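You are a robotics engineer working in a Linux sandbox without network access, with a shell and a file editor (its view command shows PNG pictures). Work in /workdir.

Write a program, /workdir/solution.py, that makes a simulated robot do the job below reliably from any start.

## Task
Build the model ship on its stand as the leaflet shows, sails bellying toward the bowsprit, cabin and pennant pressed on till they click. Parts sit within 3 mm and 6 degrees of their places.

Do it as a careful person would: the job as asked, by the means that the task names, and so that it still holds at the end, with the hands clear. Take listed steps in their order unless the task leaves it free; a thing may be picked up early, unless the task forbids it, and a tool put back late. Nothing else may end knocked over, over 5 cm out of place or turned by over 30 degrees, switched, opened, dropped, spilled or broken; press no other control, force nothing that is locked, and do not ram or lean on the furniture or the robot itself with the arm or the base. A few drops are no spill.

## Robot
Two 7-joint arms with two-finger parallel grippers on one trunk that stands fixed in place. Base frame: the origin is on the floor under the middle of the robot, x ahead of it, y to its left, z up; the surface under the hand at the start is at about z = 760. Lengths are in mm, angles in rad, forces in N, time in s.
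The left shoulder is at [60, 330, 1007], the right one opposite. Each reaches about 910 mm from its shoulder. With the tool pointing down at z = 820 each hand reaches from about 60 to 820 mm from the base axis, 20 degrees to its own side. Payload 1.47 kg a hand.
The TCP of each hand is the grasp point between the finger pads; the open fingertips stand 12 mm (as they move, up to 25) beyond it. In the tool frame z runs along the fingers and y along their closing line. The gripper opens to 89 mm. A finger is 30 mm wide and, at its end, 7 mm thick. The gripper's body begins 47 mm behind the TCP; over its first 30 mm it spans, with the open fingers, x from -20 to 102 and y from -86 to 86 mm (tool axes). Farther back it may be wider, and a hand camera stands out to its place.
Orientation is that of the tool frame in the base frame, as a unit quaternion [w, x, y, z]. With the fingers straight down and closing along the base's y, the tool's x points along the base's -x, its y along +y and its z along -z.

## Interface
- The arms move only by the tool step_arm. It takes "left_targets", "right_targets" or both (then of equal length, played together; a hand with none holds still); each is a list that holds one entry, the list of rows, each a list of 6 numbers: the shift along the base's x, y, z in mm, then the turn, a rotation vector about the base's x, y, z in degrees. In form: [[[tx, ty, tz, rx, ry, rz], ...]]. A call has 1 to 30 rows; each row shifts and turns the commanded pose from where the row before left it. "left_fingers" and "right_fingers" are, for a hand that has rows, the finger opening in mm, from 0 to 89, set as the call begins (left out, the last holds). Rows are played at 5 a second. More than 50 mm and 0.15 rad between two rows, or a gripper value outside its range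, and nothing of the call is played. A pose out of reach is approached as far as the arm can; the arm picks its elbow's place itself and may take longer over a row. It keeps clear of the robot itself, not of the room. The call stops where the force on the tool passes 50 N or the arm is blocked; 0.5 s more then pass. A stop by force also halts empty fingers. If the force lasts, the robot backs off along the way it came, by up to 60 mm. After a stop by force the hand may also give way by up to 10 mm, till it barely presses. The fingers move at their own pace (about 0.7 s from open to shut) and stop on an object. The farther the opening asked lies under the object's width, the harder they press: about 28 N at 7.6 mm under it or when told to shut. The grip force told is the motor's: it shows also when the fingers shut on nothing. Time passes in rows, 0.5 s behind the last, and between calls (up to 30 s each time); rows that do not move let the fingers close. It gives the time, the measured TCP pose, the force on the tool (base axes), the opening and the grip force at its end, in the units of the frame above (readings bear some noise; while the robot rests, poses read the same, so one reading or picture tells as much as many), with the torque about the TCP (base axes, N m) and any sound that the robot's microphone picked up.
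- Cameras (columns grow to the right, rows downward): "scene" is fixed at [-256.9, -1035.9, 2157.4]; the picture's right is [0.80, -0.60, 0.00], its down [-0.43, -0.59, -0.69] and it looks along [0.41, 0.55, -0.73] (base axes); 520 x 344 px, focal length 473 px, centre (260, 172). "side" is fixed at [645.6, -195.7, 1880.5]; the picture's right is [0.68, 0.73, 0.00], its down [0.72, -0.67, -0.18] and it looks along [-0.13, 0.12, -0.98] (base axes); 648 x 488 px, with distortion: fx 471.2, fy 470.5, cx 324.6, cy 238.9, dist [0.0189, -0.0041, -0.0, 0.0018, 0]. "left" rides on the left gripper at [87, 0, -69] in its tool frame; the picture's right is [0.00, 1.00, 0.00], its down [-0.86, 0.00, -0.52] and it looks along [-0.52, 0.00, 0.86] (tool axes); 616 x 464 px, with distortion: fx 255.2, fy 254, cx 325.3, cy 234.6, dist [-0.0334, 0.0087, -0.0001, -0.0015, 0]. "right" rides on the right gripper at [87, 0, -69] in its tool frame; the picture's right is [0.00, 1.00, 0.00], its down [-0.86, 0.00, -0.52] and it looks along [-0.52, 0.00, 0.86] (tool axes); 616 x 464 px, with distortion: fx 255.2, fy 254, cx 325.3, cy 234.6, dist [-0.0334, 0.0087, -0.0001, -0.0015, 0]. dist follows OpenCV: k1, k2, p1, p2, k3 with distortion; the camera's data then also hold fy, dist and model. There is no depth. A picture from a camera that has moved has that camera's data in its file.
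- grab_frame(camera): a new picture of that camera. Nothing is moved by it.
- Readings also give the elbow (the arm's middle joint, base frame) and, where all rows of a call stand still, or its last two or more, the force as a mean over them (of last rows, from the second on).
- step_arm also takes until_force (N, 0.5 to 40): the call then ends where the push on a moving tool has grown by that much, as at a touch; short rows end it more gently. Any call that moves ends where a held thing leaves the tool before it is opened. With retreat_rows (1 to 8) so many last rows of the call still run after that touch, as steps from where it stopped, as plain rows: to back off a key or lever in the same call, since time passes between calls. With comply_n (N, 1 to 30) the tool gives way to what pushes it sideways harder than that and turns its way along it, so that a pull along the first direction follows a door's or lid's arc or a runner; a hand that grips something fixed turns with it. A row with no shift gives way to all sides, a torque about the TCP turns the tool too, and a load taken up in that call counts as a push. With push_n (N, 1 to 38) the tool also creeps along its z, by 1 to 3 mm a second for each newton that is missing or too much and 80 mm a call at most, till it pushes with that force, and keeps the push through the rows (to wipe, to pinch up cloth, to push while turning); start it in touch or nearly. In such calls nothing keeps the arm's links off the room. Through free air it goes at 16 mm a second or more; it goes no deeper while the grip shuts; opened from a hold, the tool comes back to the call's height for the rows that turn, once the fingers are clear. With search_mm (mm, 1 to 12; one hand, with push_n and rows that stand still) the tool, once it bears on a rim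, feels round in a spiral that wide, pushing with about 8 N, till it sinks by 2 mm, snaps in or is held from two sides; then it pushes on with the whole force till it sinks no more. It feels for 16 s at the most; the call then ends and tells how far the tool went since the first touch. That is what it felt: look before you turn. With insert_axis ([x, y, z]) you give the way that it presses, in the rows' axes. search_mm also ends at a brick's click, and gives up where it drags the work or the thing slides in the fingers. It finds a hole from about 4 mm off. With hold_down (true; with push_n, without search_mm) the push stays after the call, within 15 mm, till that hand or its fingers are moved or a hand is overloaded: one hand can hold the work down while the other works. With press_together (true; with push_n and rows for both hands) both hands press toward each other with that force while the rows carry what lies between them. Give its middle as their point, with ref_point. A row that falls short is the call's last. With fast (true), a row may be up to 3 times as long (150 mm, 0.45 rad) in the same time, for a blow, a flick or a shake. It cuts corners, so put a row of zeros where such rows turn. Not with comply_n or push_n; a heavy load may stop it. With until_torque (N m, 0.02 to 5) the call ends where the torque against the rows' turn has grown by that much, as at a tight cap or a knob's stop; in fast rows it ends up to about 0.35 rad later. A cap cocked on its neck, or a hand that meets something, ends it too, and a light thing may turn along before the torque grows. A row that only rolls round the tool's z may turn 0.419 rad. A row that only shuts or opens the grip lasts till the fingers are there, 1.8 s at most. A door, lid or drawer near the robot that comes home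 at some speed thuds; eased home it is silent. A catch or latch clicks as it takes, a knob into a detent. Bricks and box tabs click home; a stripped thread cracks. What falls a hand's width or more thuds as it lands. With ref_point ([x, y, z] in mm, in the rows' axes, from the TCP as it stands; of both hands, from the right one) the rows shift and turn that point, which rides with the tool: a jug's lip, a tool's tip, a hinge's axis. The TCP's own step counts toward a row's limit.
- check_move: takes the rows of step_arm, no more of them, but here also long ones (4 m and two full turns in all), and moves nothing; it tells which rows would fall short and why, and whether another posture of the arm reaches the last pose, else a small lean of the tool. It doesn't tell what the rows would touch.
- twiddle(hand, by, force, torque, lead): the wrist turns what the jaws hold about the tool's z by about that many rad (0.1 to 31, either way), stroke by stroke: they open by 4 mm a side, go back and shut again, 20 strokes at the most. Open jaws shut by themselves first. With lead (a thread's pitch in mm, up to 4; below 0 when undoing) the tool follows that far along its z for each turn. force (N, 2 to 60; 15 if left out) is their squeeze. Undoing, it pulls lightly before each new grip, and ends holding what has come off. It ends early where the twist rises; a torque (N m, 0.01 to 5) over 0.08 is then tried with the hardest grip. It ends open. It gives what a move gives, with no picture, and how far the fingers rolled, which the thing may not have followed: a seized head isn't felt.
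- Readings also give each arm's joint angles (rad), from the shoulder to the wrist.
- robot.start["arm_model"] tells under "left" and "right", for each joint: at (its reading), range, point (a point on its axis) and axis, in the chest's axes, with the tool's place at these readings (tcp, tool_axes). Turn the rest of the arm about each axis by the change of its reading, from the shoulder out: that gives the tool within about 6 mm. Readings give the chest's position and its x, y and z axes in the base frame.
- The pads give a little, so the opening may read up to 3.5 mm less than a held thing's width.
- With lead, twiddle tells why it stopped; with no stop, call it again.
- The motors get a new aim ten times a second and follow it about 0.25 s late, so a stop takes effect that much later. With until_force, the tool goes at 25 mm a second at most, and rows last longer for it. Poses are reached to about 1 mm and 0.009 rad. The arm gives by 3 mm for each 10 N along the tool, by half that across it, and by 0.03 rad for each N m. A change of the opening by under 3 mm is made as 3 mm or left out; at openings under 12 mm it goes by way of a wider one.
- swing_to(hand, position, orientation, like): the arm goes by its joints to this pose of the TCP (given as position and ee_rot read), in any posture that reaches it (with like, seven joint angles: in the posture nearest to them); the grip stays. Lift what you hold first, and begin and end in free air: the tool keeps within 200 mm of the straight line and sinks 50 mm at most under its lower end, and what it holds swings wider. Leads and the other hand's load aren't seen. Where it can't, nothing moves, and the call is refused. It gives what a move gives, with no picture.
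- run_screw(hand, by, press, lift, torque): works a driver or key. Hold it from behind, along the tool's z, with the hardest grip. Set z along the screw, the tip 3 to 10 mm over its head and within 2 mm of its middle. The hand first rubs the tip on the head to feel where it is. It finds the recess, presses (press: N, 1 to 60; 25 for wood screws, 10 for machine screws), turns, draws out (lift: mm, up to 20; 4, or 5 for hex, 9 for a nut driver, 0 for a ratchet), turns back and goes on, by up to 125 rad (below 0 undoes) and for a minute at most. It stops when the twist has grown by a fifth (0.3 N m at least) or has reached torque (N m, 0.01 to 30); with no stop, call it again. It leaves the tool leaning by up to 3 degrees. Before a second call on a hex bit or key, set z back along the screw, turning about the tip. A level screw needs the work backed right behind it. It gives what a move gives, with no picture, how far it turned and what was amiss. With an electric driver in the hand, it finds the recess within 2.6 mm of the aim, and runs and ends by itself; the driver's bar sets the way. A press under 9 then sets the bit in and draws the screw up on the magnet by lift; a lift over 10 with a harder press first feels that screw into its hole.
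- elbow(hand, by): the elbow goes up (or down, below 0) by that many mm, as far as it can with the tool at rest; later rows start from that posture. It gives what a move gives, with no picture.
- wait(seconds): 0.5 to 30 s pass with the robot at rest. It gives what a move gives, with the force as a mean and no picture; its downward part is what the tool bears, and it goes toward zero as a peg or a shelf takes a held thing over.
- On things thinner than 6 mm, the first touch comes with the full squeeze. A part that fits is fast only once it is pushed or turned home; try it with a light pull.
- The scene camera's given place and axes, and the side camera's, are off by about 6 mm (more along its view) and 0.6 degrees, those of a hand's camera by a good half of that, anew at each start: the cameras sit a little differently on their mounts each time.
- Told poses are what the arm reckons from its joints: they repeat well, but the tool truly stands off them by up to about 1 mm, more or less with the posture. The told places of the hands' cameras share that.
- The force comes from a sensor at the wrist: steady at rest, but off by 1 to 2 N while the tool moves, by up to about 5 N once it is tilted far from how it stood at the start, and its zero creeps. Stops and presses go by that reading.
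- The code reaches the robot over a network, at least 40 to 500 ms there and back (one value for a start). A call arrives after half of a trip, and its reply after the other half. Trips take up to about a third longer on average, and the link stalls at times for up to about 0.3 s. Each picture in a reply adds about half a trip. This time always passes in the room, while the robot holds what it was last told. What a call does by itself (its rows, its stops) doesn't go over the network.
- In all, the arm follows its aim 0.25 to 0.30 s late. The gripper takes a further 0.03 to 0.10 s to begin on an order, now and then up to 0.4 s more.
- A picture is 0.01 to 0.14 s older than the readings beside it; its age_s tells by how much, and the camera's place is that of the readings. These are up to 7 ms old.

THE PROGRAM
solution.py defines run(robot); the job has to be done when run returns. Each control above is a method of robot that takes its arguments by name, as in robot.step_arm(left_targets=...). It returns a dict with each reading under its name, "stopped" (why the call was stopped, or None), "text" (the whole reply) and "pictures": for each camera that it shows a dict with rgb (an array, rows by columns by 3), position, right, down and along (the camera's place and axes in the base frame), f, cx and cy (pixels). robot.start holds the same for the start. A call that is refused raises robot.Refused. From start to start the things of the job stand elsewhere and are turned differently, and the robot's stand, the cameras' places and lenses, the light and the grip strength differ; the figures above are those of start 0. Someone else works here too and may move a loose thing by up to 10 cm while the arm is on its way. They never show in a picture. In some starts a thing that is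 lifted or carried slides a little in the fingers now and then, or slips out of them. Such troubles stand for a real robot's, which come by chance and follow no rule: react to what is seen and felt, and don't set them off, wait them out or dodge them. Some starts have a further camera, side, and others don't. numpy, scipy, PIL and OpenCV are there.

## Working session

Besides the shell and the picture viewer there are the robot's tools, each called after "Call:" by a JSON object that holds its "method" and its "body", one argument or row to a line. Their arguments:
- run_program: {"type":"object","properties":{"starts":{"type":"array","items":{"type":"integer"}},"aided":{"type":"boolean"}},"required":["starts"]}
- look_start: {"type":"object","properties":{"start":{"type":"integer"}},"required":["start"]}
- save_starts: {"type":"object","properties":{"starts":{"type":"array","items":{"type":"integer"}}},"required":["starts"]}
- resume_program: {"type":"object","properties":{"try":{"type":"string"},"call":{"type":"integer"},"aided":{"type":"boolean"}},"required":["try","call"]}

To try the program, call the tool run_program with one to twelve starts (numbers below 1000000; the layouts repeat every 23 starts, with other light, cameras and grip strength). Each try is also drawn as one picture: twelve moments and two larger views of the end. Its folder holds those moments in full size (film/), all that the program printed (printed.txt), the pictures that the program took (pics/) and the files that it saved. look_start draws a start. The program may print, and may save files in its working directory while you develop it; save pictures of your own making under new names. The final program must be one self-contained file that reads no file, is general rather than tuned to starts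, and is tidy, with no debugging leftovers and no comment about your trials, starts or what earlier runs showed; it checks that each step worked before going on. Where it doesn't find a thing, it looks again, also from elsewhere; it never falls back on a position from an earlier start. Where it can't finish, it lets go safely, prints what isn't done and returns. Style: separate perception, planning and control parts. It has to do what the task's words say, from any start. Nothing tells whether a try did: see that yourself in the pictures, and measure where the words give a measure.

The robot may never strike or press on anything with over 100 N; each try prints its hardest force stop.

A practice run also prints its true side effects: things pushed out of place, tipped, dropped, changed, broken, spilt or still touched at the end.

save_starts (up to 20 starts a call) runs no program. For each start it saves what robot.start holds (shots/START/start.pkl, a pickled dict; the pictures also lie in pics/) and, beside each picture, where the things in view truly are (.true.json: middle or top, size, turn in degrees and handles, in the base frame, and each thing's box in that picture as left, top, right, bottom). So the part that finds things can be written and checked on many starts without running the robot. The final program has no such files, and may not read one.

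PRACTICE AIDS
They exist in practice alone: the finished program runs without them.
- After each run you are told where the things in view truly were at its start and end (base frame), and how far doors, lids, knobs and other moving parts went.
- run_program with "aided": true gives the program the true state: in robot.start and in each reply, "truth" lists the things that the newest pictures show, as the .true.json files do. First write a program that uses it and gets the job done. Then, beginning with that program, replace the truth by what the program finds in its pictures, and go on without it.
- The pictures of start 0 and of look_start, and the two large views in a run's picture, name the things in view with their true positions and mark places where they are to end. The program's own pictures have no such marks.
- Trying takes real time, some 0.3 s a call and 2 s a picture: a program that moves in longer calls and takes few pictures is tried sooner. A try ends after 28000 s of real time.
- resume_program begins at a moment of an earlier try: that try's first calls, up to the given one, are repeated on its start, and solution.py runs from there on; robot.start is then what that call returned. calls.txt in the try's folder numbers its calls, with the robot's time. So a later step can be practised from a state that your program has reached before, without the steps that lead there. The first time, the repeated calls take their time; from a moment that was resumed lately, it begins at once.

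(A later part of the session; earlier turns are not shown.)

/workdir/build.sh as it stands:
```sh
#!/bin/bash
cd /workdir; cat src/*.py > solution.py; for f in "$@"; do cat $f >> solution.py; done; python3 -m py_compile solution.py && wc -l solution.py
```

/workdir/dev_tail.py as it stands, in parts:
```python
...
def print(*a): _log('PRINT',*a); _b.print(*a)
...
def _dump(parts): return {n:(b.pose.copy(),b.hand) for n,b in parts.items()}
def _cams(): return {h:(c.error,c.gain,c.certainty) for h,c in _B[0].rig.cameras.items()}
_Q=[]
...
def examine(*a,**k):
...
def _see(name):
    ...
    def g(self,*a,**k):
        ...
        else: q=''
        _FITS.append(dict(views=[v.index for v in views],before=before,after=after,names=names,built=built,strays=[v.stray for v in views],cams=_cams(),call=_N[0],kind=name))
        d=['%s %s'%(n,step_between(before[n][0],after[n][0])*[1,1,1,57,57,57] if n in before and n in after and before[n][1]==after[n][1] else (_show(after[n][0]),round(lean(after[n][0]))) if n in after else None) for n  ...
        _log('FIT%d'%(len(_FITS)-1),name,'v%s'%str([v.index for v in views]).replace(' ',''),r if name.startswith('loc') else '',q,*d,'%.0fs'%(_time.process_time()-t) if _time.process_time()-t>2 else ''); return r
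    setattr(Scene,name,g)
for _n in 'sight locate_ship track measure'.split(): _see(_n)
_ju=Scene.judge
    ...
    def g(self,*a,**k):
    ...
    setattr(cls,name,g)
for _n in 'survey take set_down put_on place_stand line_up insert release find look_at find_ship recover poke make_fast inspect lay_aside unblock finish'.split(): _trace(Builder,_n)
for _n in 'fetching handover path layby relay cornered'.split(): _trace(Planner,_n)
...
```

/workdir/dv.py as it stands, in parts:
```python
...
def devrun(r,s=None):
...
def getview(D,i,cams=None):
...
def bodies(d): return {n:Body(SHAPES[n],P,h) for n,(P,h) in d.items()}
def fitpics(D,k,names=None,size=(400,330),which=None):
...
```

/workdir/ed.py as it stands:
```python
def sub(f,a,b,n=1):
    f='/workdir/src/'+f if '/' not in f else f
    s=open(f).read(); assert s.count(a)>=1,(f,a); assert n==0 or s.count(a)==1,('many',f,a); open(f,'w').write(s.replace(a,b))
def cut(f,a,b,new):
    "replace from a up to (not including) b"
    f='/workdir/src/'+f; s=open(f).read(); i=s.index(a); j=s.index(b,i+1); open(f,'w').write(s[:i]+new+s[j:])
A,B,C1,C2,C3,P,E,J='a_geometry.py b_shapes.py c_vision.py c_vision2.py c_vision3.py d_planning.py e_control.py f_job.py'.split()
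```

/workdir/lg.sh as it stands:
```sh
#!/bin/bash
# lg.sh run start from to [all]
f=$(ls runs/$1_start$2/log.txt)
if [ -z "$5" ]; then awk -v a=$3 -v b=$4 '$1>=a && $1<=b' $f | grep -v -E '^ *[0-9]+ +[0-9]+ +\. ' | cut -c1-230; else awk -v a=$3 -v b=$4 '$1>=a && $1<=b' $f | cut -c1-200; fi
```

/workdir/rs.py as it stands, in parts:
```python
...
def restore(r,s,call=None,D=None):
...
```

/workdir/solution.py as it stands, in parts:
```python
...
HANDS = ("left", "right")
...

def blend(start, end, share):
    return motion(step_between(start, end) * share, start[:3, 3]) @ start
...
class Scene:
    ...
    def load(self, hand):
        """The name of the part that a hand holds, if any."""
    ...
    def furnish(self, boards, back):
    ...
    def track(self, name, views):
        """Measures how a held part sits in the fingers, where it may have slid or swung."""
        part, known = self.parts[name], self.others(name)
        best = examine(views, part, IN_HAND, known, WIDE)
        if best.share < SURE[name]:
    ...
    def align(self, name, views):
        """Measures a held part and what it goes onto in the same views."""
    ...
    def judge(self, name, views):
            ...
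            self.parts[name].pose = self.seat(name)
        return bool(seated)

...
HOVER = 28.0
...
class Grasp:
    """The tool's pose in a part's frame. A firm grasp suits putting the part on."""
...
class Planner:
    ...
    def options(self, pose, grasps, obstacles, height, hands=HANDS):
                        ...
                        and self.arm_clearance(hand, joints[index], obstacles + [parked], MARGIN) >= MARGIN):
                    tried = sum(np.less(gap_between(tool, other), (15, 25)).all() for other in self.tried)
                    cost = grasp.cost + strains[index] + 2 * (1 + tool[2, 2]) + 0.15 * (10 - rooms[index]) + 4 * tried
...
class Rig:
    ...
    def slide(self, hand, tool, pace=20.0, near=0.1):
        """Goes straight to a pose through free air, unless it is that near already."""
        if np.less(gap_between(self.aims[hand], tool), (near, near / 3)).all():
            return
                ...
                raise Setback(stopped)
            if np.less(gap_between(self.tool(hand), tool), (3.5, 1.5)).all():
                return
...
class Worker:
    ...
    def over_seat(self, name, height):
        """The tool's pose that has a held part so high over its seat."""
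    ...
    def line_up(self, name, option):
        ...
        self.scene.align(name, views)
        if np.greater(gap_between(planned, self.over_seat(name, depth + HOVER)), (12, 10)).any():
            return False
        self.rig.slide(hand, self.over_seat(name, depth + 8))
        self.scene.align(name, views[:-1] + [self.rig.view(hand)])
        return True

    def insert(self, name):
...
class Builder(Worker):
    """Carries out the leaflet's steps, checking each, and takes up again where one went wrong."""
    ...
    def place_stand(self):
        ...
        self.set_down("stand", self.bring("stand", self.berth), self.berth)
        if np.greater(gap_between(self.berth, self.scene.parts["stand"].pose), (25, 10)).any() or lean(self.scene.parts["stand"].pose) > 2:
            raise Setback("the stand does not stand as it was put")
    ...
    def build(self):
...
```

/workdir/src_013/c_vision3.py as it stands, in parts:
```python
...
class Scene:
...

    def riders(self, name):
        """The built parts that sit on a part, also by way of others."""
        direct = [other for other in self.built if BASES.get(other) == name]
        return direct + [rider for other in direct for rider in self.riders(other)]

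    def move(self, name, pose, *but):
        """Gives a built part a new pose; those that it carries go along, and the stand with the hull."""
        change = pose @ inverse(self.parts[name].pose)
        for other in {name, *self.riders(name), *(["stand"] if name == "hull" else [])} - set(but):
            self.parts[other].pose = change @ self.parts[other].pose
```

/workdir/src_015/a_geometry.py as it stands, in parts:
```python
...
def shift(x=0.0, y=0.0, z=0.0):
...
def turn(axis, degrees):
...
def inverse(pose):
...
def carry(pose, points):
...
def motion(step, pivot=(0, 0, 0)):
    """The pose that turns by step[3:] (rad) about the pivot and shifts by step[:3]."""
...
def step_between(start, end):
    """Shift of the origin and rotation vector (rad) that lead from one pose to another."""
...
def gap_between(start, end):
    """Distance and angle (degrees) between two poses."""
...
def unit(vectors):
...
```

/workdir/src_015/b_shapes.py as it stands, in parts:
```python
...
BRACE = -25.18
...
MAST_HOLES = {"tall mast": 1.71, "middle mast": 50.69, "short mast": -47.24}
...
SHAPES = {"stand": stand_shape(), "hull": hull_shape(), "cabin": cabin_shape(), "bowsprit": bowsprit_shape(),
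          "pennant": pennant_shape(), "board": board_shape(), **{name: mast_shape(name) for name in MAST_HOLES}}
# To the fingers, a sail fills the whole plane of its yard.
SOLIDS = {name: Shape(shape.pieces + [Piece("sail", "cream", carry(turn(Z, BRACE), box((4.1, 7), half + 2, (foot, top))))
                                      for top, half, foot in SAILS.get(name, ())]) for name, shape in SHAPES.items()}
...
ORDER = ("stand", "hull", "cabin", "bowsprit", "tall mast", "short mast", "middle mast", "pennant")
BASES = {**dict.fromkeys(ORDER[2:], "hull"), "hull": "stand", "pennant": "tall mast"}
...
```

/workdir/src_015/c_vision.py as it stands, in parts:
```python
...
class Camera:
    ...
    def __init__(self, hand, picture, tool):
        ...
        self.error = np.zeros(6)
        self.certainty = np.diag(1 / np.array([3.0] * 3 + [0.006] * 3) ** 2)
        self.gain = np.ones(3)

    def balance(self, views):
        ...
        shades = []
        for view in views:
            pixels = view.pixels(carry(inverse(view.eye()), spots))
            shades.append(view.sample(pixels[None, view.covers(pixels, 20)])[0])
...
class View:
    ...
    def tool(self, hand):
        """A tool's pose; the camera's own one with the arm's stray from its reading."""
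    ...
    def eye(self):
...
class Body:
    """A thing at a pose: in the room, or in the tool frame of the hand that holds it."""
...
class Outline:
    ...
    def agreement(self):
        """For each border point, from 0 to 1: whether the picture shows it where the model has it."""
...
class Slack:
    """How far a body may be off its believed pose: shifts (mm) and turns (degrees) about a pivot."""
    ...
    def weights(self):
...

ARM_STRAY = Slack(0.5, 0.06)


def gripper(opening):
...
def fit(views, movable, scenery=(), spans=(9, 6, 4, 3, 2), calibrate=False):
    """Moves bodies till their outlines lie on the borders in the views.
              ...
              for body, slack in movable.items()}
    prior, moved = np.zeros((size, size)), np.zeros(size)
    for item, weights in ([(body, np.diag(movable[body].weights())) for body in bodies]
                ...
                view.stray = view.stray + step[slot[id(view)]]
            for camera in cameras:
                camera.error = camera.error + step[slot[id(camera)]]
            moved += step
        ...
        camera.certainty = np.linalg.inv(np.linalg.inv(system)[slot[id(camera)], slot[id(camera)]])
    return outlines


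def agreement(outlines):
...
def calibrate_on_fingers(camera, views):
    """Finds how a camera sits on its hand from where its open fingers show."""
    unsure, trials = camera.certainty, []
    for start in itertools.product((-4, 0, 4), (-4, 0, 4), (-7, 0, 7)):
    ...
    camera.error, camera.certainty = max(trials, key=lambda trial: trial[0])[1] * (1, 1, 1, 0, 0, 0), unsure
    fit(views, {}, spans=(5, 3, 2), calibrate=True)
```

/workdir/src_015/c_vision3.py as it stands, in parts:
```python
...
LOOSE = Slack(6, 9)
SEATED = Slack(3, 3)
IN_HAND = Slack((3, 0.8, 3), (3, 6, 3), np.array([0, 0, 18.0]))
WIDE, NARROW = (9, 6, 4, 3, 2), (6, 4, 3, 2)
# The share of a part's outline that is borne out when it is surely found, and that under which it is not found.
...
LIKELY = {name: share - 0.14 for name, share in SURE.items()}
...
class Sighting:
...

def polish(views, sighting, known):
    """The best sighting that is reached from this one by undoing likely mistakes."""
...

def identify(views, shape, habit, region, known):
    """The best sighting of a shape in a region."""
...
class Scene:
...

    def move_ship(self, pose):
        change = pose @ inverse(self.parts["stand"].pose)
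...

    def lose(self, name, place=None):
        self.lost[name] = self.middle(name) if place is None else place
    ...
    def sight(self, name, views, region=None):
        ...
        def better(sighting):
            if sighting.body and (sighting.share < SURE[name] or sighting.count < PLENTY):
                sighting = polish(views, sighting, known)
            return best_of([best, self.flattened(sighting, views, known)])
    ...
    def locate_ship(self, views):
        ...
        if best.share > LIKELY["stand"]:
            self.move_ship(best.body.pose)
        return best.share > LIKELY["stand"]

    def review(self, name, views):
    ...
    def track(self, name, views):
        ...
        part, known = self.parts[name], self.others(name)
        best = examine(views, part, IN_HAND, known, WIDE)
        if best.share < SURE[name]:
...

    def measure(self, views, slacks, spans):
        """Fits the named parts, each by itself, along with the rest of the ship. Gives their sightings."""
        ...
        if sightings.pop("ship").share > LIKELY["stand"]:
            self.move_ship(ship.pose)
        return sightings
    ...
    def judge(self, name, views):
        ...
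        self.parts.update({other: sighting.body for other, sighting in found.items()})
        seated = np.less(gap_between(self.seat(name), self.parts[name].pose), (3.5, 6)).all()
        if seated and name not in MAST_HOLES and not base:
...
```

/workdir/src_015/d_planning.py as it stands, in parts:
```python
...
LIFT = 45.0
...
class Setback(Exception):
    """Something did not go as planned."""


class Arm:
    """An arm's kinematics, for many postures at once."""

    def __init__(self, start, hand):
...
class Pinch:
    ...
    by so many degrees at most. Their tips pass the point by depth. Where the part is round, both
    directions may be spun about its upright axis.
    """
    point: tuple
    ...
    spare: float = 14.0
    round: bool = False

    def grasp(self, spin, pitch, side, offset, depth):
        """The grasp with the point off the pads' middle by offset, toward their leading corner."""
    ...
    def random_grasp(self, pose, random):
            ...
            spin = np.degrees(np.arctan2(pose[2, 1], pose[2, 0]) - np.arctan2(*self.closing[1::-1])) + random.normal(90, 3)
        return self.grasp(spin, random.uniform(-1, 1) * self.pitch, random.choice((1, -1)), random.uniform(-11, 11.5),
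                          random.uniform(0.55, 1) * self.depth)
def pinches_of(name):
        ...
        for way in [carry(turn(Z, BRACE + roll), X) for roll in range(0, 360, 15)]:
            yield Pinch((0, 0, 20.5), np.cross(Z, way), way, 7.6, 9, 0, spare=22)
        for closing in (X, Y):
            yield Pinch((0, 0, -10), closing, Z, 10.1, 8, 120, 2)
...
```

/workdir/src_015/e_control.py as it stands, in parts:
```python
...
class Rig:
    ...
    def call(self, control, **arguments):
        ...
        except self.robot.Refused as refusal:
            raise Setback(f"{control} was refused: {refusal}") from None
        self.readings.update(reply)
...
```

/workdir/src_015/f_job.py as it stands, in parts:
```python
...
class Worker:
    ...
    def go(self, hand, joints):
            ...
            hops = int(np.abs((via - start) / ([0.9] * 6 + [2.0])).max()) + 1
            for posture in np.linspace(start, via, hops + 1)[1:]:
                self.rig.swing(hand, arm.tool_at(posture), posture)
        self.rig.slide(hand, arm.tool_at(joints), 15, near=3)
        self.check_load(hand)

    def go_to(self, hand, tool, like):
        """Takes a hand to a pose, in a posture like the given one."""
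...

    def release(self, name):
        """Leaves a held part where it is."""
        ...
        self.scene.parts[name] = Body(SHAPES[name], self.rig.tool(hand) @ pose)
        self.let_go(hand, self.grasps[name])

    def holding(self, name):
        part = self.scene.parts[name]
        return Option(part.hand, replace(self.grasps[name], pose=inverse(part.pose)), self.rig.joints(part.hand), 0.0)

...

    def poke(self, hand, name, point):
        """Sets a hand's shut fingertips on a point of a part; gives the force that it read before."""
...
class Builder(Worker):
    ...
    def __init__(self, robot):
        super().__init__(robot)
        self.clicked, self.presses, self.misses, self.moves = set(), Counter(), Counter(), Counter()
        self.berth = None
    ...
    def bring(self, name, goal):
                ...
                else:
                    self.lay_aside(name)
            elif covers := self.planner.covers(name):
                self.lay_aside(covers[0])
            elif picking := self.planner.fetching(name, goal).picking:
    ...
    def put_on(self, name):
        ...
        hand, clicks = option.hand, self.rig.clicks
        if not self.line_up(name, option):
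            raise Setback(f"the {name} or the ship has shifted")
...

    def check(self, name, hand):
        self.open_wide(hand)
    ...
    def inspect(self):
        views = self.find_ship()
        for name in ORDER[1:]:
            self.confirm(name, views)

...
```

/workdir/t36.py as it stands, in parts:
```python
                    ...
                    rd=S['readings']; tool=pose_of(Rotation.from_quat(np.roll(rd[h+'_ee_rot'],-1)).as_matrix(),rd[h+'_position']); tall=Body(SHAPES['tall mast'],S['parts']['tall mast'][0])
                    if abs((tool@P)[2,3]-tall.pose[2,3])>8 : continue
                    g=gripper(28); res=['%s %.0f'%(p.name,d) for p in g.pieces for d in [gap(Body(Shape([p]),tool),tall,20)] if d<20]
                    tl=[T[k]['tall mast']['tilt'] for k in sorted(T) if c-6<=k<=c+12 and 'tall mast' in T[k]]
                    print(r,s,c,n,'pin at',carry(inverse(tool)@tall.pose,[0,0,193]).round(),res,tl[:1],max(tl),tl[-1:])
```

```bash
cd /workdir && grep -h -B3 -A1 "REFUSED" runs/01[345]_start*/log.txt | cut -c1-260 | head -50; cat mock.py
```

```text
402   705  TAKE short mast <left w16 at[-10.   6. 116.] z[ 0.6 -0.4 -0.7] y[-0.5 -0.9  0. ] c3.1>
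403   709   . step_ L [ 392.5 -312.1  831.8] F [ 0.1  0.9 -1. ] w 27.6 {'left_fingers': 28.0}   
404   711   . step_ L [ 397.3 -312.2  838.1] F [-0.3  0.5 -1. ] w 27.6    
405   711   REFUSED swing_to was refused: it found no way there; nothing moved
405   711   RAISED swing_to was refused: it found no way there; nothing moved ['take', 'go_to', 'go', 'swing', '_c', 'call']
--
402   625   path left 7s
403   634   . swing L [ 659.8 -161.5  969. ] F [ 0.4 -0.6  0. ] w 16.0    
404   635   . swing L [ 674.  -136.5 1019.1] F [ 0.  -0.5 -0.4] w 16.0    
405   635   REFUSED swing_to was refused: it found no way there; nothing moved
405   635   RAISED swing_to was refused: it found no way there; nothing moved ['line_up', 'go_to', 'go', 'swing', '_c', 'call']
--
372   696   FIT59 track v[74]  q0 0.79 best 0.79/293 n1 short mast [-0.   0.8 -0.4 -0.3 -0.3  0.3] 
373   700  . swing R [ 738.4 -367.9  884.8] F [-3.7 -0.7  2.8] w 7.5    
374   702  . swing R [ 787.5 -243.2  903.4] F [-3.5 -1.5  3.6] w 7.5    
375   702  REFUSED swing_to was refused: it found no way there; nothing moved
375   702  RAISED swing_to was refused: it found no way there; nothing moved ['put_on', 'bring', 'go', 'swing', '_c', 'call']
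375   702 PRINT Setback: swing_to was refused: it found no way there; nothing moved.
375   702 RECOVER
376   704 PUT_ON short mast
377   704  REFUSED swing_to was refused: it found no way there; nothing moved
377   704  RAISED swing_to was refused: it found no way there; nothing moved ['put_on', 'bring', 'go', 'swing', '_c', 'call']
377   704 PRINT Setback: swing_to was refused: it found no way there; nothing moved.
377   704 RECOVER
378   708 PUT_ON short mast
379   708  REFUSED swing_to was refused: it found no way there; nothing moved
379   708  RAISED swing_to was refused: it found no way there; nothing moved ['put_on', 'bring', 'go', 'swing', '_c', 'call']
--
515   997   . swing R [ 601.8 -356.1 1041.2] F [-0.2  0.4  0.6] w 29.1    
516   998   . swing R [ 399.9 -479.8 1060.3] F [0.2 0.8 0.2] w 29.1    
516   998   SET_DOWN middle mast <left w16 at[-10.   0. 152.] z[ 0.5  0.  -0.8] y[ 0. -1.  0.] c0.9> [738. 125. 781.] h-131
517   998    REFUSED swing_to was refused: it found no way there; nothing moved
517   998    RAISED swing_to was refused: it found no way there; nothing moved ['set_down', 'go_to', 'go', 'swing', '_c', 'call']
--
400   707  LINE_UP tall mast <left w18 at[ -2.  -3. 190.] z[ 0.1  0.2 -1. ] y[ 0.9 -0.5 -0. ] c0.4>
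400   707   path left 2s
401   712   . swing L [ 617.  -206.1 1063.6] F [-0.3 -0.4 -1.4] w 15.5    
402   712   REFUSED swing_to was refused: it found no way there; nothing moved
402   712   RAISED swing_to was refused: it found no way there; nothing moved ['line_up', 'go_to', 'go', 'swing', '_c', 'call']
--
402   712 RECOVER
403   714 PUT_ON tall mast
403   714  LINE_UP tall mast <left w18 at[ -2.  -3. 190.] z[ 0.1  0.2 -1. ] y[ 0.9 -0.5 -0. ] c0.4>
404   714   REFUSED swing_to was refused: it found no way there; nothing moved
404   714   RAISED swing_to was refused: it found no way there; nothing moved ['line_up', 'go_to', 'go', 'swing', '_c', 'call']
--
404   714 RECOVER
405   718 PUT_ON tall mast
405   718  LINE_UP tall mast <left w18 at[ -2.  -3. 190.] z[ 0.1  0.2 -1. ] y[ 0.9 -0.5 -0. ] c0.4>
406   718   REFUSED swing_to was refused: it found no way there; nothing moved
"offline test of planning: kinematic robot, perfect perception"
from lib import *
import sys, traceback, lib
from multiprocessing import Pool
class MockRobot:
    class Refused(Exception): pass
    def __init__(s,n):
        s.start=pickle.load(open(f'shots/{n}/start.pkl','rb')); s.arms={h:Arm(s.start,h) for h in HANDS}
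        s.q={h:np.array(s.start[h+'_joint angles']) for h in HANDS}; s.w={h:89. for h in HANDS}; s.calls=0; s.width=0
        for a in s.arms.values(): a.low[6]=-3.3; a.high[6]=3.3; a.low[3]=0.3; a.high[3]=2.9
    def reply(s):
        r=dict(stopped=None,text='',time=0); s.calls+=1
        for h in HANDS:
            T=s.arms[h].forward(s.q[h])[0][0]
            r.update({h+'_position':T[:3,3],h+'_ee_rot':np.roll(Rotation.from_matrix(T[:3,:3]).as_quat(),1),h+'_joint angles':s.q[h],h+'_gripper_width':s.w[h],h+'_force':[0,0,0]})
        return r
    def swing_to(s,hand,position,orientation,like): s.q[hand]=np.array(like); return s.reply()
    def wait(s,seconds): return s.reply()
    def step_arm(s,**k):
        for h in HANDS:
            if h+'_fingers' in k: s.w[h]=k[h+'_fingers'] or s.width
            if h+'_targets' in k:
                T=s.arms[h].forward(s.q[h])[0][0]
                for row in k[h+'_targets'][0]:
                    T=motion(np.r_[row[:3],np.radians(row[3:])],T[:3,3])@T; s.q[h]=s.arms[h].solve(T,s.q[h],rounds=4,ease=0)[0][0]
        return s.reply()
def layout(n): return pickle.load(open(f'v/scene{n%23}.pkl','rb'))
class FakeView:
    def __init__(s,rig,h): s.e=rig.tool(h)@rig.cameras[h].seat
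    def eye(s): return s.e
class MockScene(Scene):
    def locate(s,*a,**k): return True
    locate_ship=review=track=align=judge=locate
    def sight(s,n,*a): return Sighting(s.parts[n],1,100)
class MockBuilder(Builder):
    def __init__(s,r): super().__init__(r); s.scene=s.planner.scene=MockScene(); s.rig.view=lambda h:FakeView(s.rig,h); s.rig.press=s.press; s.rig.touch=s.touch
    def press(s,*a): s.rig.clicks+=1
    def touch(s,h,T,f,p):
        up={0.8:6,1.0:10}.get(p,0); s.rig.slide(h,raised(T,up)); return up
    def survey(s):
        L=layout(s.n); sc=s.scene; sc.furnish([Body(SHAPES['board'],P) for P in L['boards']],L['back'])
        sc.parts.update({k:Body(SHAPES[k],P) for k,P in L['parts'].items()})
        for h in HANDS: s.rig.slide(h,shift(*SURVEY[h][-1])@DOWN,45)
    def take(s,name,o):
        T=s.planner.arms[o.hand].forward(o.joints)[0][0]; g=s.scene.parts[name].hand
        s.note+=' %s:%s%.1f'%(name[:2] if not g else '>',o.hand[0].upper(),o.cost)+('w%.1f'%o.grasp.width if 'mast' in name and not g else '')+('@%d,%d,%d'%tuple(T[:3,3]) if g else ''); return super().take(name,o)
    def grip(s,name,h,g,T): s.rig.robot.width=g.width; super().grip(name,h,g,T); s.rig.robot.width=0
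    def line_up(s,name,o): s.note+='/%.1f'%o.cost; return super().line_up(name,o)
    def lay_aside(s,name,*a): s.note+=' ASIDE('; super().lay_aside(name,*a); s.note+=')'
def one(n):
    r=MockRobot(n%23); b=MockBuilder(r); b.n=n; b.note=''; t=time.time()
    def pr(x):
        tb=sys.exc_info()[2]; b.note+=' ['+x[:60]+(str([f.name for f in traceback.extract_tb(tb)][3:]) if tb else '')+']'
    lib.print=pr; lib.PATIENCE=3
    try: b.build()
    except Exception as e: b.note+=' CRASH '+traceback.format_exc()[-500:]
    return '%d %s%s %d calls %.0fs'%(n,None if b.berth is None else b.berth[:2,3].round(),b.note.replace('The ship is built.','OK'),r.calls,time.time()-t)
if __name__=='__main__':
    for o in Pool(2).imap(one,[int(a) for a in sys.argv[1:]] or range(23)): print(o,flush=True)
```

```bash
cd /workdir
cat > e1.py <<'E'
from ed import *
# --- calibration prior centred on zero
sub(C1,"        self.certainty = np.diag(1 / np.array([3.0] * 3 + [0.006] * 3) ** 2)\n","")
sub(C1,"ARM_STRAY = Slack(0.5, 0.06)\n","ARM_STRAY = Slack(0.5, 0.06)\nCAMERA_STRAY = Slack(3, 0.35)\n")
cut(C1,"    prior, moved = np.zeros((size, size))","    for view in views:\n        view.stray = np.zeros(6)",
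'''    slacks = [*movable.values()] + [ARM_STRAY] * len(views) + [CAMERA_STRAY] * len(cameras)
    prior, moved = np.diag(np.ravel([slack.weights() for slack in slacks])), np.zeros(size)
    for camera in cameras:
        moved[slot[id(camera)]] = camera.error
''')
cut(C1,"    for camera in cameras:\n        camera.certainty","    return outlines\n","")
cut(C1,"    unsure, trials = camera.certainty","    fit(views, {}, spans=(5, 3, 2), calibrate=True)",
'''    trials = []
    for start in itertools.product((-4, 0, 4), (-4, 0, 4), (-7, 0, 7)):
        camera.error = np.r_[start, 0.0, 0.0, 0.0]
        trials.append((agreement(fit(views[:2], {}, spans=(8, 5, 3), calibrate=True))[0], camera.error))
    camera.error = max(trials, key=lambda trial: trial[0])[1]
''')
# --- polish
cut(C3,"def polish(","def identify(",
'''def wobbles(body):
    """The poses that a body may have rocked into: in the fingers if it is held, else on its foot."""
    pivot = carry(inverse(body.pose), IN_HAND.pivot) if body.hand else np.zeros(3)
    changes = [turn(axis, side * angle) for axis, angle in ((X, 4), (Y, 4), (Z, 7)) for side in (1, -1)]
    return [body.pose @ shift(*pivot) @ change @ shift(*-pivot) for change in changes]


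def slips(body):
    """The poses that a held body may have slid or swung into."""
    poses = [motion(np.r_[x, 0, z, 0, np.radians(swing), 0], IN_HAND.pivot) @ body.pose
             for x, z, swing in itertools.product((-6, 0, 6), (-6, 0, 6, 12), (-32, -16, 0, 16, 32))]
    poses += [motion(np.radians(side * angle) * np.r_[0, 0, 0, axis], IN_HAND.pivot) @ body.pose for side in (1, -1)
              for axis, angles in ((Y, (45, 60, 75, 90)), (X, (10, 20)), (Z, (10, 20))) for angle in angles]
    return poses + [body.pose @ turn(Z, spin) for spin in (-45, -30, -15, 15, 30, 45)]


def polish(views, sighting, slack, known, rivals, gain=1.03):
    """The best sighting that is reached from this one by way of rival poses, each better by the gain."""
    for _ in range(4):
        rival = best_of(examine(views, replace(sighting.body, pose=pose), slack, known, (9, 5, 3)) for pose in rivals(sighting.body))
        rival = examine(views, rival.body, slack, known)
        if rival.merit() <= gain * sighting.merit():
            break
        sighting = rival
    return sighting


''')
sub(C3,"sighting = polish(views, sighting, known)","sighting = polish(views, sighting, LOOSE, known, mistakes)")
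sub(C3,"SEATED = Slack(3, 3)\n","SEATED = Slack(3, 3)\nIN_HOLE = Slack(1.5, 4)\n")
cut(C3,"    def move_ship(","    def lose(",
'''    def riders(self, name):
        return [other for other in self.built if BASES.get(other) == name]

    def askew(self, name):
        """Whether a built mast leans or is turned in its hole."""
        return name in MAST_HOLES and gap_between(self.seat(name), self.parts[name].pose)[1] > 3

    def move(self, name, pose):
        """Moves a part and all that is built onto it."""
        for rider in self.riders(name):
            self.move(rider, pose @ inverse(self.parts[name].pose) @ self.parts[rider].pose)
        self.parts[name].pose = pose

    def unbuild(self, name):
        """A part no longer counts as built, and what sat on it is lost."""
        if name in self.built:
            self.built.remove(name)
        for rider in self.riders(name):
            self.lose(rider)

''')
sub(C3,'''            self.move_ship(best.body.pose)
        return best.share > LIKELY["stand"]
''','''            self.move("stand", best.body.pose)
        for name in MAST_HOLES:
            if name in self.built:
                self.review_mast(name, views)
        return best.share > LIKELY["stand"]

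    def review_mast(self, name, views):
        """Notices if a built mast has come to stand otherwise in its hole."""
        mast, known = self.parts[name], self.others(name)
        believed, slack = examine(views, mast, Slack(1, 0.3), known), replace(IN_HOLE, pivot=mast.pose[:3, 3])
        if believed.count > 150 and believed.share < SURE[name] + 0.1:
            best = polish(views, believed, slack, known, wobbles)
            if best.share > SURE[name] - 0.05 and best.merit() > 1.12 * believed.merit():
                self.move(name, best.body.pose)
''')
sub(C3,"self.move_ship(ship.pose)",'self.move("stand", ship.pose)')
cut(C3,"        best = examine(views, part, IN_HAND, known, WIDE)","    def measure(",
'''        best = polish(views, examine(views, part, IN_HAND, known, WIDE), IN_HAND, known, wobbles, 1.05)
        if best.share < SURE[name]:
            best = polish(views[-1:], examine(views[-1:], best.body, IN_HAND, known), IN_HAND, known, slips, 1.15)
            best = polish(views, examine(views, best.body, IN_HAND, known), IN_HAND, known, wobbles, 1.05)
        self.accept(name, best)

''')
sub(C3,"(3.5, 6)).all()","(3.5, 12 if name in MAST_HOLES else 6)).all()")
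# --- foot grasp
sub(B,"half + 2, (foot, top))","half + 2, (foot - 2, top))")
sub(P,"    round: bool = False\n","    round: bool = False\n    play: float = 11.0\n")
sub(P,"random.uniform(-11, 11.5),","random.uniform(-1, 1) * self.play,")
sub(P,'''    directions may be spun about its upright axis.
''','''    directions may be spun about its upright axis. The point may be off the pads' middle by play.
''')
sub(P,'''            yield Pinch((0, 0, 20.5), np.cross(Z, way), way, 7.6, 9, 0, spare=22)
''','''            yield Pinch((0, 0, 31), np.cross(Z, way), unit(way + 0.45 * Z), 7.6, 2.1, 0, spare=20, play=2)
            yield Pinch((0, 0, 20.5), np.cross(Z, way), way, 7.6, 7, 0, 2.5, spare=22, play=1)
''')
# --- swing fallback
sub(P,'''    """Something did not go as planned."""
''','''    """Something did not go as planned."""


class Refusal(Setback):
    """The robot refused a call, and nothing moved."""
''')
sub(E,'raise Setback(f"{control} was refused','raise Refusal(f"{control} was refused')
cut(J,"            for posture in np.linspace(start, via, hops + 1)[1:]:","        self.rig.slide(hand, arm.tool_at(joints), 15, near=3)",
'''            for posture in np.linspace(start, via, hops + 1)[1:]:
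                self.hop(hand, posture)
''')
sub(J,"    def go_to(",'''    def hop(self, hand, joints):
        """Takes an arm straight by its joints to a posture; in rows along that way if the swing is refused."""
        arm, start = self.planner.arms[hand], self.rig.joints(hand)
        try:
            self.rig.swing(hand, arm.tool_at(joints), joints)
        except Refusal:
            for posture in np.linspace(start, joints, int(np.abs(joints - start) @ LEVERS / 200) + 2)[1:]:
                self.rig.slide(hand, arm.tool_at(posture), 15)

    def go_to(''')
# --- take, grip, straighten
cut(J,"    def take(","    def release(",
'''    def approach(self, option, tool):
        """Brings a hand near the pose from which it grips; gives its views from there."""
        self.rig.fingers(option.hand, option.grasp.opening)
        self.go_to(option.hand, backed(tool, BACK_OFF), option.joints)
        self.open_wide(option.hand)
        return self.glances(option.hand)

    def take(self, name, option):
        """Takes a part, from where it lies or from the other hand, unless a close look calls for a new plan."""
        hand, grasp, giver = option.hand, option.grasp, self.scene.parts[name].hand

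        def part_pose():
            pose = self.scene.parts[name].pose
            return self.rig.tool(giver) @ pose if giver else pose

        planned = part_pose() @ grasp.pose
        self.planner.tried.append(planned)
        views = self.approach(option, planned)
        if giver:
            self.check_load(giver)
            self.scene.track(name, views)
        elif self.scene.locate(name, views):
            self.scene.review(name, views)
        else:
            self.scene.lose(name)
            raise Setback(f"the {name} is not where it was")
        pose = part_pose()
        if np.greater(gap_between(planned, pose @ grasp.pose), (12, 15)).any():
            self.planner.tried.pop()
            return
        if clearance(grasp.approach(pose), self.planner.surroundings(hand, name), 1) < 0:
            return
        self.grip(name, hand, grasp, pose @ grasp.pose)
        self.scene.parts[name] = Body(SHAPES[name], inverse(self.rig.tool(hand)) @ pose, hand)
        self.grasps[hand] = replace(grasp, width=self.rig.opening(hand))
        if giver:
            self.let_go(giver, self.grasps[giver])
        else:
            self.rig.slide(hand, raised(pose @ grasp.pose, LIFT), 8)
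        self.check_load(hand)
        self.scene.track(name, [self.rig.view(hand)])

    def grip(self, name, hand, grasp, tool):
        """Feels its way to the tool's pose and shuts the fingers on the part there."""
        self.rig.fingers(hand, grasp.opening)
        self.rig.slide(hand, backed(tool, BACK_OFF))
        arrived = self.rig.touch(hand, tool, 4, 2.5) < 3
        if arrived:
            self.rig.fingers(hand, 0)
        if not arrived or abs(self.rig.opening(hand) - grasp.width) > min(3.5, grasp.width - SHUT):
            self.let_go(hand, grasp)
            raise Setback(f"the fingers did not get hold of the {name}")

    def let_go(self, hand, grasp):
        """Opens the fingers and draws back as far as the arm can."""
        self.rig.fingers(hand, grasp.opening)
        with suppress(Setback):
            self.rig.slide(hand, backed(self.rig.tool(hand), BACK_OFF), 10)

''')
sub(J,"self.let_go(hand, self.grasps[name])","self.let_go(hand, self.grasps[hand])")
sub(J,"replace(self.grasps[name], pose=inverse(part.pose))","replace(self.grasps[part.hand], pose=inverse(part.pose))")
sub(J,"    def poke(",'''    def straighten(self, name):
        """Grips a mast that stands askew and sets it right in its hole; gives the hand that did it."""
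        options = self.planner.mountings(name, self.scene.parts[name].pose, grasps_of(name), self.free_hands())
        if not options:
            raise Setback(f"there is no way to straighten the {name}")
        hand, grasp = options[0].hand, options[0].grasp
        self.park(OTHER[hand])
        self.scene.locate_ship(self.approach(options[0], self.scene.parts[name].pose @ grasp.pose))
        self.grip(name, hand, grasp, self.scene.parts[name].pose @ grasp.pose)
        for height, force in ((1, 6), (-4, 3)):
            self.rig.line(hand, raised(self.scene.seat(name), height) @ grasp.pose, 1.0, until_force=float(force))
        self.rig.slide(hand, self.rig.tool(hand))
        self.let_go(hand, grasp)
        self.scene.move(name, self.scene.seat(name))
        return hand

    def poke(''')
sub(J,"self.clicked, self.presses, self.misses, self.moves = set(), Counter(), Counter(), Counter()","self.clicked, self.presses, self.misses, self.moves, self.mends = set(), Counter(), Counter(), Counter(), Counter()")
sub(J,'''            self.lay_aside(name)
        option = self.bring''','''            self.lay_aside(name)
            self.inspect()
        option = self.bring''')
sub(J,"        if not self.line_up(name, option):","        if not self.line_up(name, option) or any(map(self.crooked, self.scene.built)):")
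sub(J,"    def check(self, name, hand):",'''    def crooked(self, name):
        return self.scene.askew(name) and self.mends[name] < 3

    def check(self, name, hand):''')
sub(J,"        for name in ORDER[1:]:\n            self.confirm(name, views)","        for name in self.scene.built[1:]:\n            self.confirm(name, views)")
sub(J,'''            else:
                continue
            return False
        self.inspect()
        return True''','''            elif self.crooked(name):
                self.mends[name] += 1
                self.check(name, self.straighten(name))
            else:
                continue
            return False
        self.inspect()
        return not any(map(self.crooked, ORDER))''')
sub('/workdir/dev_tail.py',"(c.error,c.gain,c.certainty)","(c.error,c.gain,None)")
sub('/workdir/dev_tail.py',"lay_aside unblock finish","lay_aside unblock finish straighten")
sub('/workdir/dev_tail.py',"'sight locate_ship track measure'","'sight locate_ship track measure review_mast'")
sub('/workdir/dev_tail.py',"        _FITS.append(","        if name=='review_mast' and len(_Q)<2: return r\n        _FITS.append(")
E
python3 e1.py && export OMP_NUM_THREADS=1 OPENBLAS_NUM_THREADS=1 && cat > t37.py <<'E'
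from rs import *
for n in MAST_HOLES:
    G=[g for g in grasps_of(n) if g.width==7.6]
    print(n,len(G),[(round(np.degrees(np.arctan2(g.pose[1,2],g.pose[0,2]))-BRACE),round(g.pose[2,2],1)) for g in G[::2]])
D=devrun('015',4)
for k,call in ((63,428),(90,690),(96,748),(53,352),(60,409)):
    F=D['fits'][k]; b,_=restore('015',4,call,D); sc=b.scene; sc.parts=bodies(F['before']); sc.built=list(F['built'])
    V=[getview(D,i,F['cams']) for i in F['views']]; t=time.time()
    for _ in range(2):
        r=sc.locate_ship(V); print(k,r,[(n,step_between(np.eye(4),inverse(sc.seat(n))@sc.parts[n].pose)*[1,1,1,57,57,57]) for n in MAST_HOLES if n in sc.built],round(time.time()-t))
D=devrun('015',0)
for k in range(58,66):
    F=D['fits'][k]
    if F['kind']!='track': continue
    b,_=restore('015',0,F['call'],D); sc=b.scene; sc.parts=bodies(F['before']); V=[getview(D,i,F['cams']) for i in F['views']]; n=F['names'][0]; t=time.time()
    sc.track(n,V); print(k,n,len(V),step_between(np.eye(4),inverse(F['after'][n][0])@sc.parts[n].pose)*[1,1,1,57,57,57],round(time.time()-t,1))
E
python3 t37.py
```

```text
tall mast 10 [(0, np.float64(0.4)), (90, np.float64(0.0)), (105, np.float64(0.0)), (-105, np.float64(0.0)), (-90, np.float64(0.0))]
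middle mast 10 [(0, np.float64(0.4)), (90, np.float64(0.0)), (105, np.float64(0.0)), (-105, np.float64(0.0)), (-90, np.float64(0.0))]
short mast 10 [(0, np.float64(0.4)), (90, np.float64(0.0)), (105, np.float64(0.0)), (-105, np.float64(0.0)), (-90, np.float64(0.0))]
state 428 put_on
63 True [('tall mast', array([ 0.29, -0.26,  0.13,  2.15,  4.12,  0.01])), ('short mast', array([-0.18,  0.19, -1.65,  0.08,  0.14,  0.13]))] 12
63 True [('tall mast', array([ 0.29, -0.26,  0.13,  2.15,  4.12,  0.01])), ('short mast', array([-0.18,  0.19, -1.65,  0.08,  0.14,  0.13]))] 14
state 678 line_up
90 False [('tall mast', array([ 2.18, -1.6 , -0.04,  2.06,  4.14,  0.09])), ('middle mast', array([ 0.32, -0.36, -0.5 ,  0.01, -0.11, -0.4 ])), ('short mast', array([ 0.29, -0.34, -0.34, -0.32, -0.15,  0.64]))] 12
90 True [('tall mast', array([ 2.18, -1.6 , -0.04,  2.06,  4.14,  0.09])), ('middle mast', array([ 0.32, -0.36, -0.5 ,  0.01, -0.11, -0.4 ])), ('short mast', array([ 0.29, -0.34, -0.34, -0.32, -0.15,  0.64]))] 20
state 748 look_at
96 False [('tall mast', array([ 0.99, -1.13,  0.96,  2.26,  4.2 ,  0.51])), ('middle mast', array([ 0.32, -0.36, -0.5 ,  0.01, -0.11, -0.4 ])), ('short mast', array([ 0.29, -0.34, -0.34, -0.32, -0.15,  0.64]))] 7
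96 True [('tall mast', array([ 0.99, -1.13,  0.96,  2.26,  4.2 ,  0.51])), ('middle mast', array([ 0.32, -0.36, -0.5 ,  0.01, -0.11, -0.4 ])), ('short mast', array([ 0.29, -0.34, -0.34, -0.32, -0.15,  0.64]))] 9
state 352 put_on
53 True [('tall mast', array([ 1.61,  0.51, -1.94,  0.04, -0.36, -0.02]))] 2
53 True [('tall mast', array([ 1.61,  0.51, -1.94,  0.04, -0.36, -0.02]))] 4
state 399 line_up
60 True [('tall mast', array([ 0.5 , -0.3 , -0.87,  0.35, -0.38, -0.3 ]))] 2
60 True [('tall mast', array([ 0.5 , -0.3 , -0.87,  0.35, -0.38, -0.3 ]))] 5
state 355 take
59 short mast 1 [-0.01  0.01 -0.    0.01  0.02  0.  ] 0.5
state 379 take
60 short mast 3 [ 0.  0.  0. -0. -0.  0.] 0.7
state 379 take
61 short mast 1 [-0. -0.  0. -0.  0. -0.] 0.3
state 406 put_on
62 short mast 1 [ 0. -0.  0. -0. -0. -0.] 0.5
```

```bash
cd /workdir && export OMP_NUM_THREADS=1 OPENBLAS_NUM_THREADS=1; python3 - <<'E'
from ed import *
sub(P,"Pinch((0, 0, 31), np.cross(Z, way), unit(way + 0.45 * Z), 7.6, 2.1, 0, spare=20, play=2)","Pinch((0, 0, 32.4), np.cross(Z, way), unit(way + 0.6 * Z), 7.6, 0, 0, play=2)")
sub(P,"7.6, 7, 0, 2.5, spare=22, play=1)","7.6, 7, 0, 2.5, play=1)")
E
./lg.sh 015 0 379 424 | cut -c1-200; python3 tr.py 015 0 short,hull 398 424; cat > t38.py <<'E'
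from rs import *
for n in MAST_HOLES:
    G=[g for g in grasps_of(n) if g.width==7.6]
    print(n,len(G),[(round(np.degrees(np.arctan2(g.pose[1,2],g.pose[0,2]))-BRACE),float(round(g.pose[2,2],1))) for g in G[::2]])
D=devrun('015',0)
tile(fitpics(D,62,size=(616,464))+fitpics(D,65,size=(616,464)),2)
E
python3 t38.py
```

```text
379   589  TAKE short mast <left w16 at[ -4.   0. 118.] z[ 0.3  0.  -1. ] y[0. 1. 0.] c0.2>
380   591   path left 3s
392   606   FIT60 track v[74,75,76]  q0 0.84 best 0.84/713 n1 short mast [-1.7  1.6  0.7  0.3 -0.9 -0.4] 
400   620   FIT61 track v[77]  q0 0.83 best 0.83/302 n1 short mast [-0.4  0.5  0.9 -0.  -0.1 -0.1] 
402   625  LINE_UP short mast <left w16 at[ -4.  -0. 120.] z[ 0.3 -0.  -1. ] y[ 0.  1. -0.] c0.2>
402   625   path left 7s
405   635   REFUSED swing_to was refused: it found no way there; nothing moved
405   635   RAISED swing_to was refused: it found no way there; nothing moved ['line_up', 'go_to', 'go', 'swing', '_c', 'call']
405   635 PRINT Setback: swing_to was refused: it found no way there; nothing moved.
405   635 RECOVER
406   637 PUT_ON short mast
406   637  LINE_UP short mast <left w16 at[ -4.  -0. 120.] z[ 0.3 -0.  -1. ] y[ 0.  1. -0.] c0.2>
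406   637   path left 3s
418   653   FIT62 track v[80]  q0 0.82 best 0.82/285 n1 short mast [ 0.4 -0.3 -0.4  0.1 -0.   0.1] 
418   653   FIT63 locate_ship v[78,79,80] True q0 0.75 best 0.75/1619 n1 stand [-0.2 -0.6 -0.7 -0.4  0.  -0.1] 
418   653   FIT64 measure v[78,79,80]  q0.83/853 short mast [-0.1  0.1  0.1 -0.1 -0.1 -0.2] stand [ 0.1 -0.   0.  -0.  -0.   0. ] 
421   657   FIT65 measure v[78,79,81]  q0.71/838 short mast [-0.2 -0.   0.   0.  -0.1 -0.1] stand [ 0.1  0.   0.   0.1 -0.   0. ] 
421   657  INSERT short mast
424   669  RELEASE short mast
398 ship hull [581.0, -59.0, 823.0] -90.0 0 [796.0, 850.0]
398 short mast [651.0, -320.0, 859.0] 81.0 62 [796.0, 922.0]
401 short mast [650.0, -320.0, 859.0] 81.0 62 [796.0, 922.0]
402 short mast [651.0, -320.0, 859.0] 81.0 62 [796.0, 922.0]
403 short mast [707.0, -160.0, 915.0] -178.0 49 [856.0, 973.0]
404 short mast [722.0, -126.0, 966.0] 180.0 50 [908.0, 1024.0]
406 short mast [722.0, -126.0, 966.0] 180.0 50 [907.0, 1024.0]
407 short mast [739.0, -99.0, 966.0] -160.0 49 [904.0, 1029.0]
408 short mast [576.0, -13.0, 952.0] -90.0 1 [887.0, 1018.0]
409 short mast [577.0, -19.0, 934.0] -90.0 1 [869.0, 999.0]
410 short mast [612.0, -19.0, 934.0] -90.0 1 [869.0, 1000.0]
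411 short mast [611.0, -19.0, 934.0] -90.0 0 [868.0, 999.0]
413 short mast [541.0, -19.0, 933.0] -90.0 0 [868.0, 999.0]
414 short mast [542.0, -19.0, 933.0] -90.0 0 [868.0, 999.0]
416 short mast [577.0, -19.0, 933.0] -90.0 0 [868.0, 999.0]
417 short mast [576.0, -19.0, 933.0] -90.0 0 [868.0, 999.0]
419 short mast [578.0, -19.0, 913.0] -84.0 1 [848.0, 979.0]
420 short mast [578.0, -19.0, 913.0] -84.0 1 [847.0, 978.0]
422 short mast [577.0, -19.0, 909.0] -84.0 1 [844.0, 975.0]
423 short mast [577.0, -19.0, 903.0] -84.0 1 [838.0, 968.0]
424 short mast [578.0, -19.0, 888.0] -84.0 0 [823.0, 953.0]
tall mast 14 [(0, 0.5), (15, 0.5), (90, 0.0), (105, 0.0), (-105, 0.0), (-90, 0.0), (-15, 0.5)]
middle mast 14 [(0, 0.5), (15, 0.5), (90, 0.0), (105, 0.0), (-105, 0.0), (-90, 0.0), (-15, 0.5)]
short mast 14 [(0, 0.5), (15, 0.5), (90, 0.0), (105, 0.0), (-105, 0.0), (-90, 0.0), (-15, 0.5)]
```

View /workdir/v/a.png

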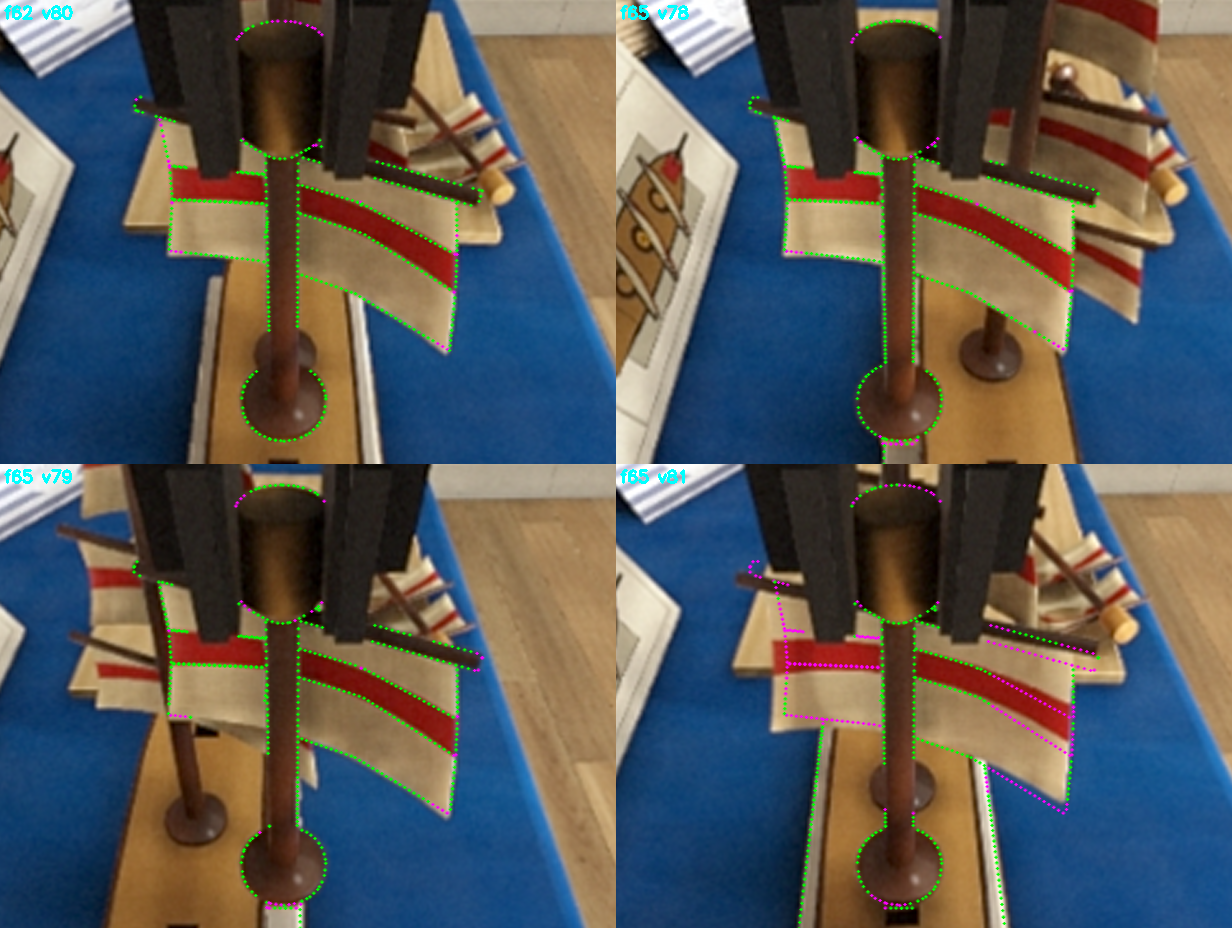

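```bash
cd /workdir && export OMP_NUM_THREADS=1 OPENBLAS_NUM_THREADS=1; cat > e2.py <<'E'
from ed import *
sub(C3,'''        """Measures how a held part sits in the fingers, where it may have slid or swung."""
        part, known = self.parts[name], self.others(name)
''','''        """Measures how a held part sits in the fingers; tells whether it has slid or swung there."""
        part, known = self.parts[name], self.others(name)
        believed = examine(views, part, Slack(0.1, 0.1), known, (2,))
''')
sub(C3,'''wobbles, 1.05)
        self.accept(name, best)
''','''wobbles, 1.05)
        return self.accept(name, best) and best.merit() > 1.2 * believed.merit()
''')
sub(J,'''        if np.greater(gap_between(planned, self.over_seat(name, depth + HOVER)), (12, 10)).any():
            return False
        self.rig.slide(hand, self.over_seat(name, depth + 8))
        self.scene.align(name, views[:-1] + [self.rig.view(hand)])
        return True
''','''        if not close(planned, self.over_seat(name, depth + HOVER), 12, 10):
            return False
        self.rig.slide(hand, self.over_seat(name, depth + 8))
        views[-1] = self.rig.view(hand)
        if not self.scene.track(name, views[-1:]):
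            self.scene.align(name, views)
        return close(self.rig.aims[hand], self.over_seat(name, depth + 8), 12, 10)
''')
sub(A,"def blend(",'''def close(one, other, distance, degrees):
    return bool(np.less(gap_between(one, other), (distance, degrees)).all())


def blend(''')
sub(J,"if np.greater(gap_between(planned, pose @ grasp.pose), (12, 15)).any():","if not close(planned, pose @ grasp.pose, 12, 15):")
sub(J,'if np.greater(gap_between(self.berth, self.scene.parts["stand"].pose), (25, 10)).any() or','if not close(self.berth, self.scene.parts["stand"].pose, 25, 10) or')
sub(E,"if np.less(gap_between(self.aims[hand], tool), (near, near / 3)).all():","if close(self.aims[hand], tool, near, near / 3):")
sub(E,"if np.less(gap_between(self.tool(hand), tool), (3.5, 1.5)).all():","if close(self.tool(hand), tool, 3.5, 1.5):")
sub(P,"sum(np.less(gap_between(tool, other), (15, 25)).all() for other in self.tried)","sum(close(tool, other, 15, 25) for other in self.tried)")
sub(C3,"np.less(gap_between(self.seat(name), self.parts[name].pose), (3.5, 12 if name in MAST_HOLES else 6)).all()","close(self.seat(name), self.parts[name].pose, 3.5, 12 if name in MAST_HOLES else 6)")
sub(C3,"return bool(seated)","return seated")
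sub('/workdir/dev_tail.py',"r if name.startswith('loc') else ''","r if name.startswith(('loc','tra')) else ''")
E
python3 e2.py; cat > mkres.py <<'E'
"mkres.py RUN START CALL [extra.py]: solution.py that takes up a dev run's state at a call (for resume_program)"
import sys,pickle,glob,base64,zlib,os
D=pickle.load(open(glob.glob(f'/workdir/runs/{sys.argv[1]}_start{sys.argv[2]}/dev.pkl')[0],'rb')); c=int(sys.argv[3]); S=D['states'][c]; print(S['step'])
blob=base64.b64encode(zlib.compress(pickle.dumps((D['start'],S)))).decode()
open('res.py','w').write('''
import base64 as _b64, zlib as _z
_ST,_S=_pickle.loads(_z.decompress(_b64.b64decode("%s")))
def _hook(b): pass
def _run(robot):
    now=dict(robot.start); _START.clear(); _START.update(_ST); _N[0]=%d
    class R:
        start=_ST
        def __getattr__(s,n): return getattr(robot,n)
    b=Builder(R()); _B[0]=b; b.rig.readings.update(_S['readings']); b.rig.readings.update(now); b.rig.aims={h:b.rig.tool(h) for h in HANDS}
    sc=b.scene; sc.furnish([Body(SHAPES['board'],P) for P in _S['boards']],_S['back']); b.berth=_S['berth']; sc.built=list(_S['built']); sc.lost=dict(_S['lost'])
    sc.parts.update({n:Body(SHAPES[n],P,h) for n,(P,h) in _S['parts'].items()}); b.planner.tried=list(_S['tried']); b.clicked,b.presses,b.misses,b.moves=_S['book'][:4]
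    b.grasps={(n if n in HANDS else sc.parts[n].hand if n in sc.parts else None):Grasp(**g) for n,g in _S['grasps'].items()}
    for h,c in _S['cams'].items(): cam=b.rig.cameras[h]; cam.error,cam.gain=c[:2]
    b.survey=lambda: _hook(b); b.build()
_CAP=%d
'''%(blob,c,c+500))
os.system('./build.sh dev_tail.py res.py '+' '.join(sys.argv[4:]))
E
python3 mkres.py 015 4 568; sed -n '567,570p' runs/015_start4/calls.txt | cut -c1-200; head -3 runs/015_start4/calls.txt | cut -c1-200
```

```text
2606 solution.py
put_on
567 949.1 s wait
568 949.2 s grab_frame
569 968.8 s swing_to
570 970.3 s swing_to
1 2.3 s step_arm
2 3.5 s step_arm
3 4.6 s wait
```

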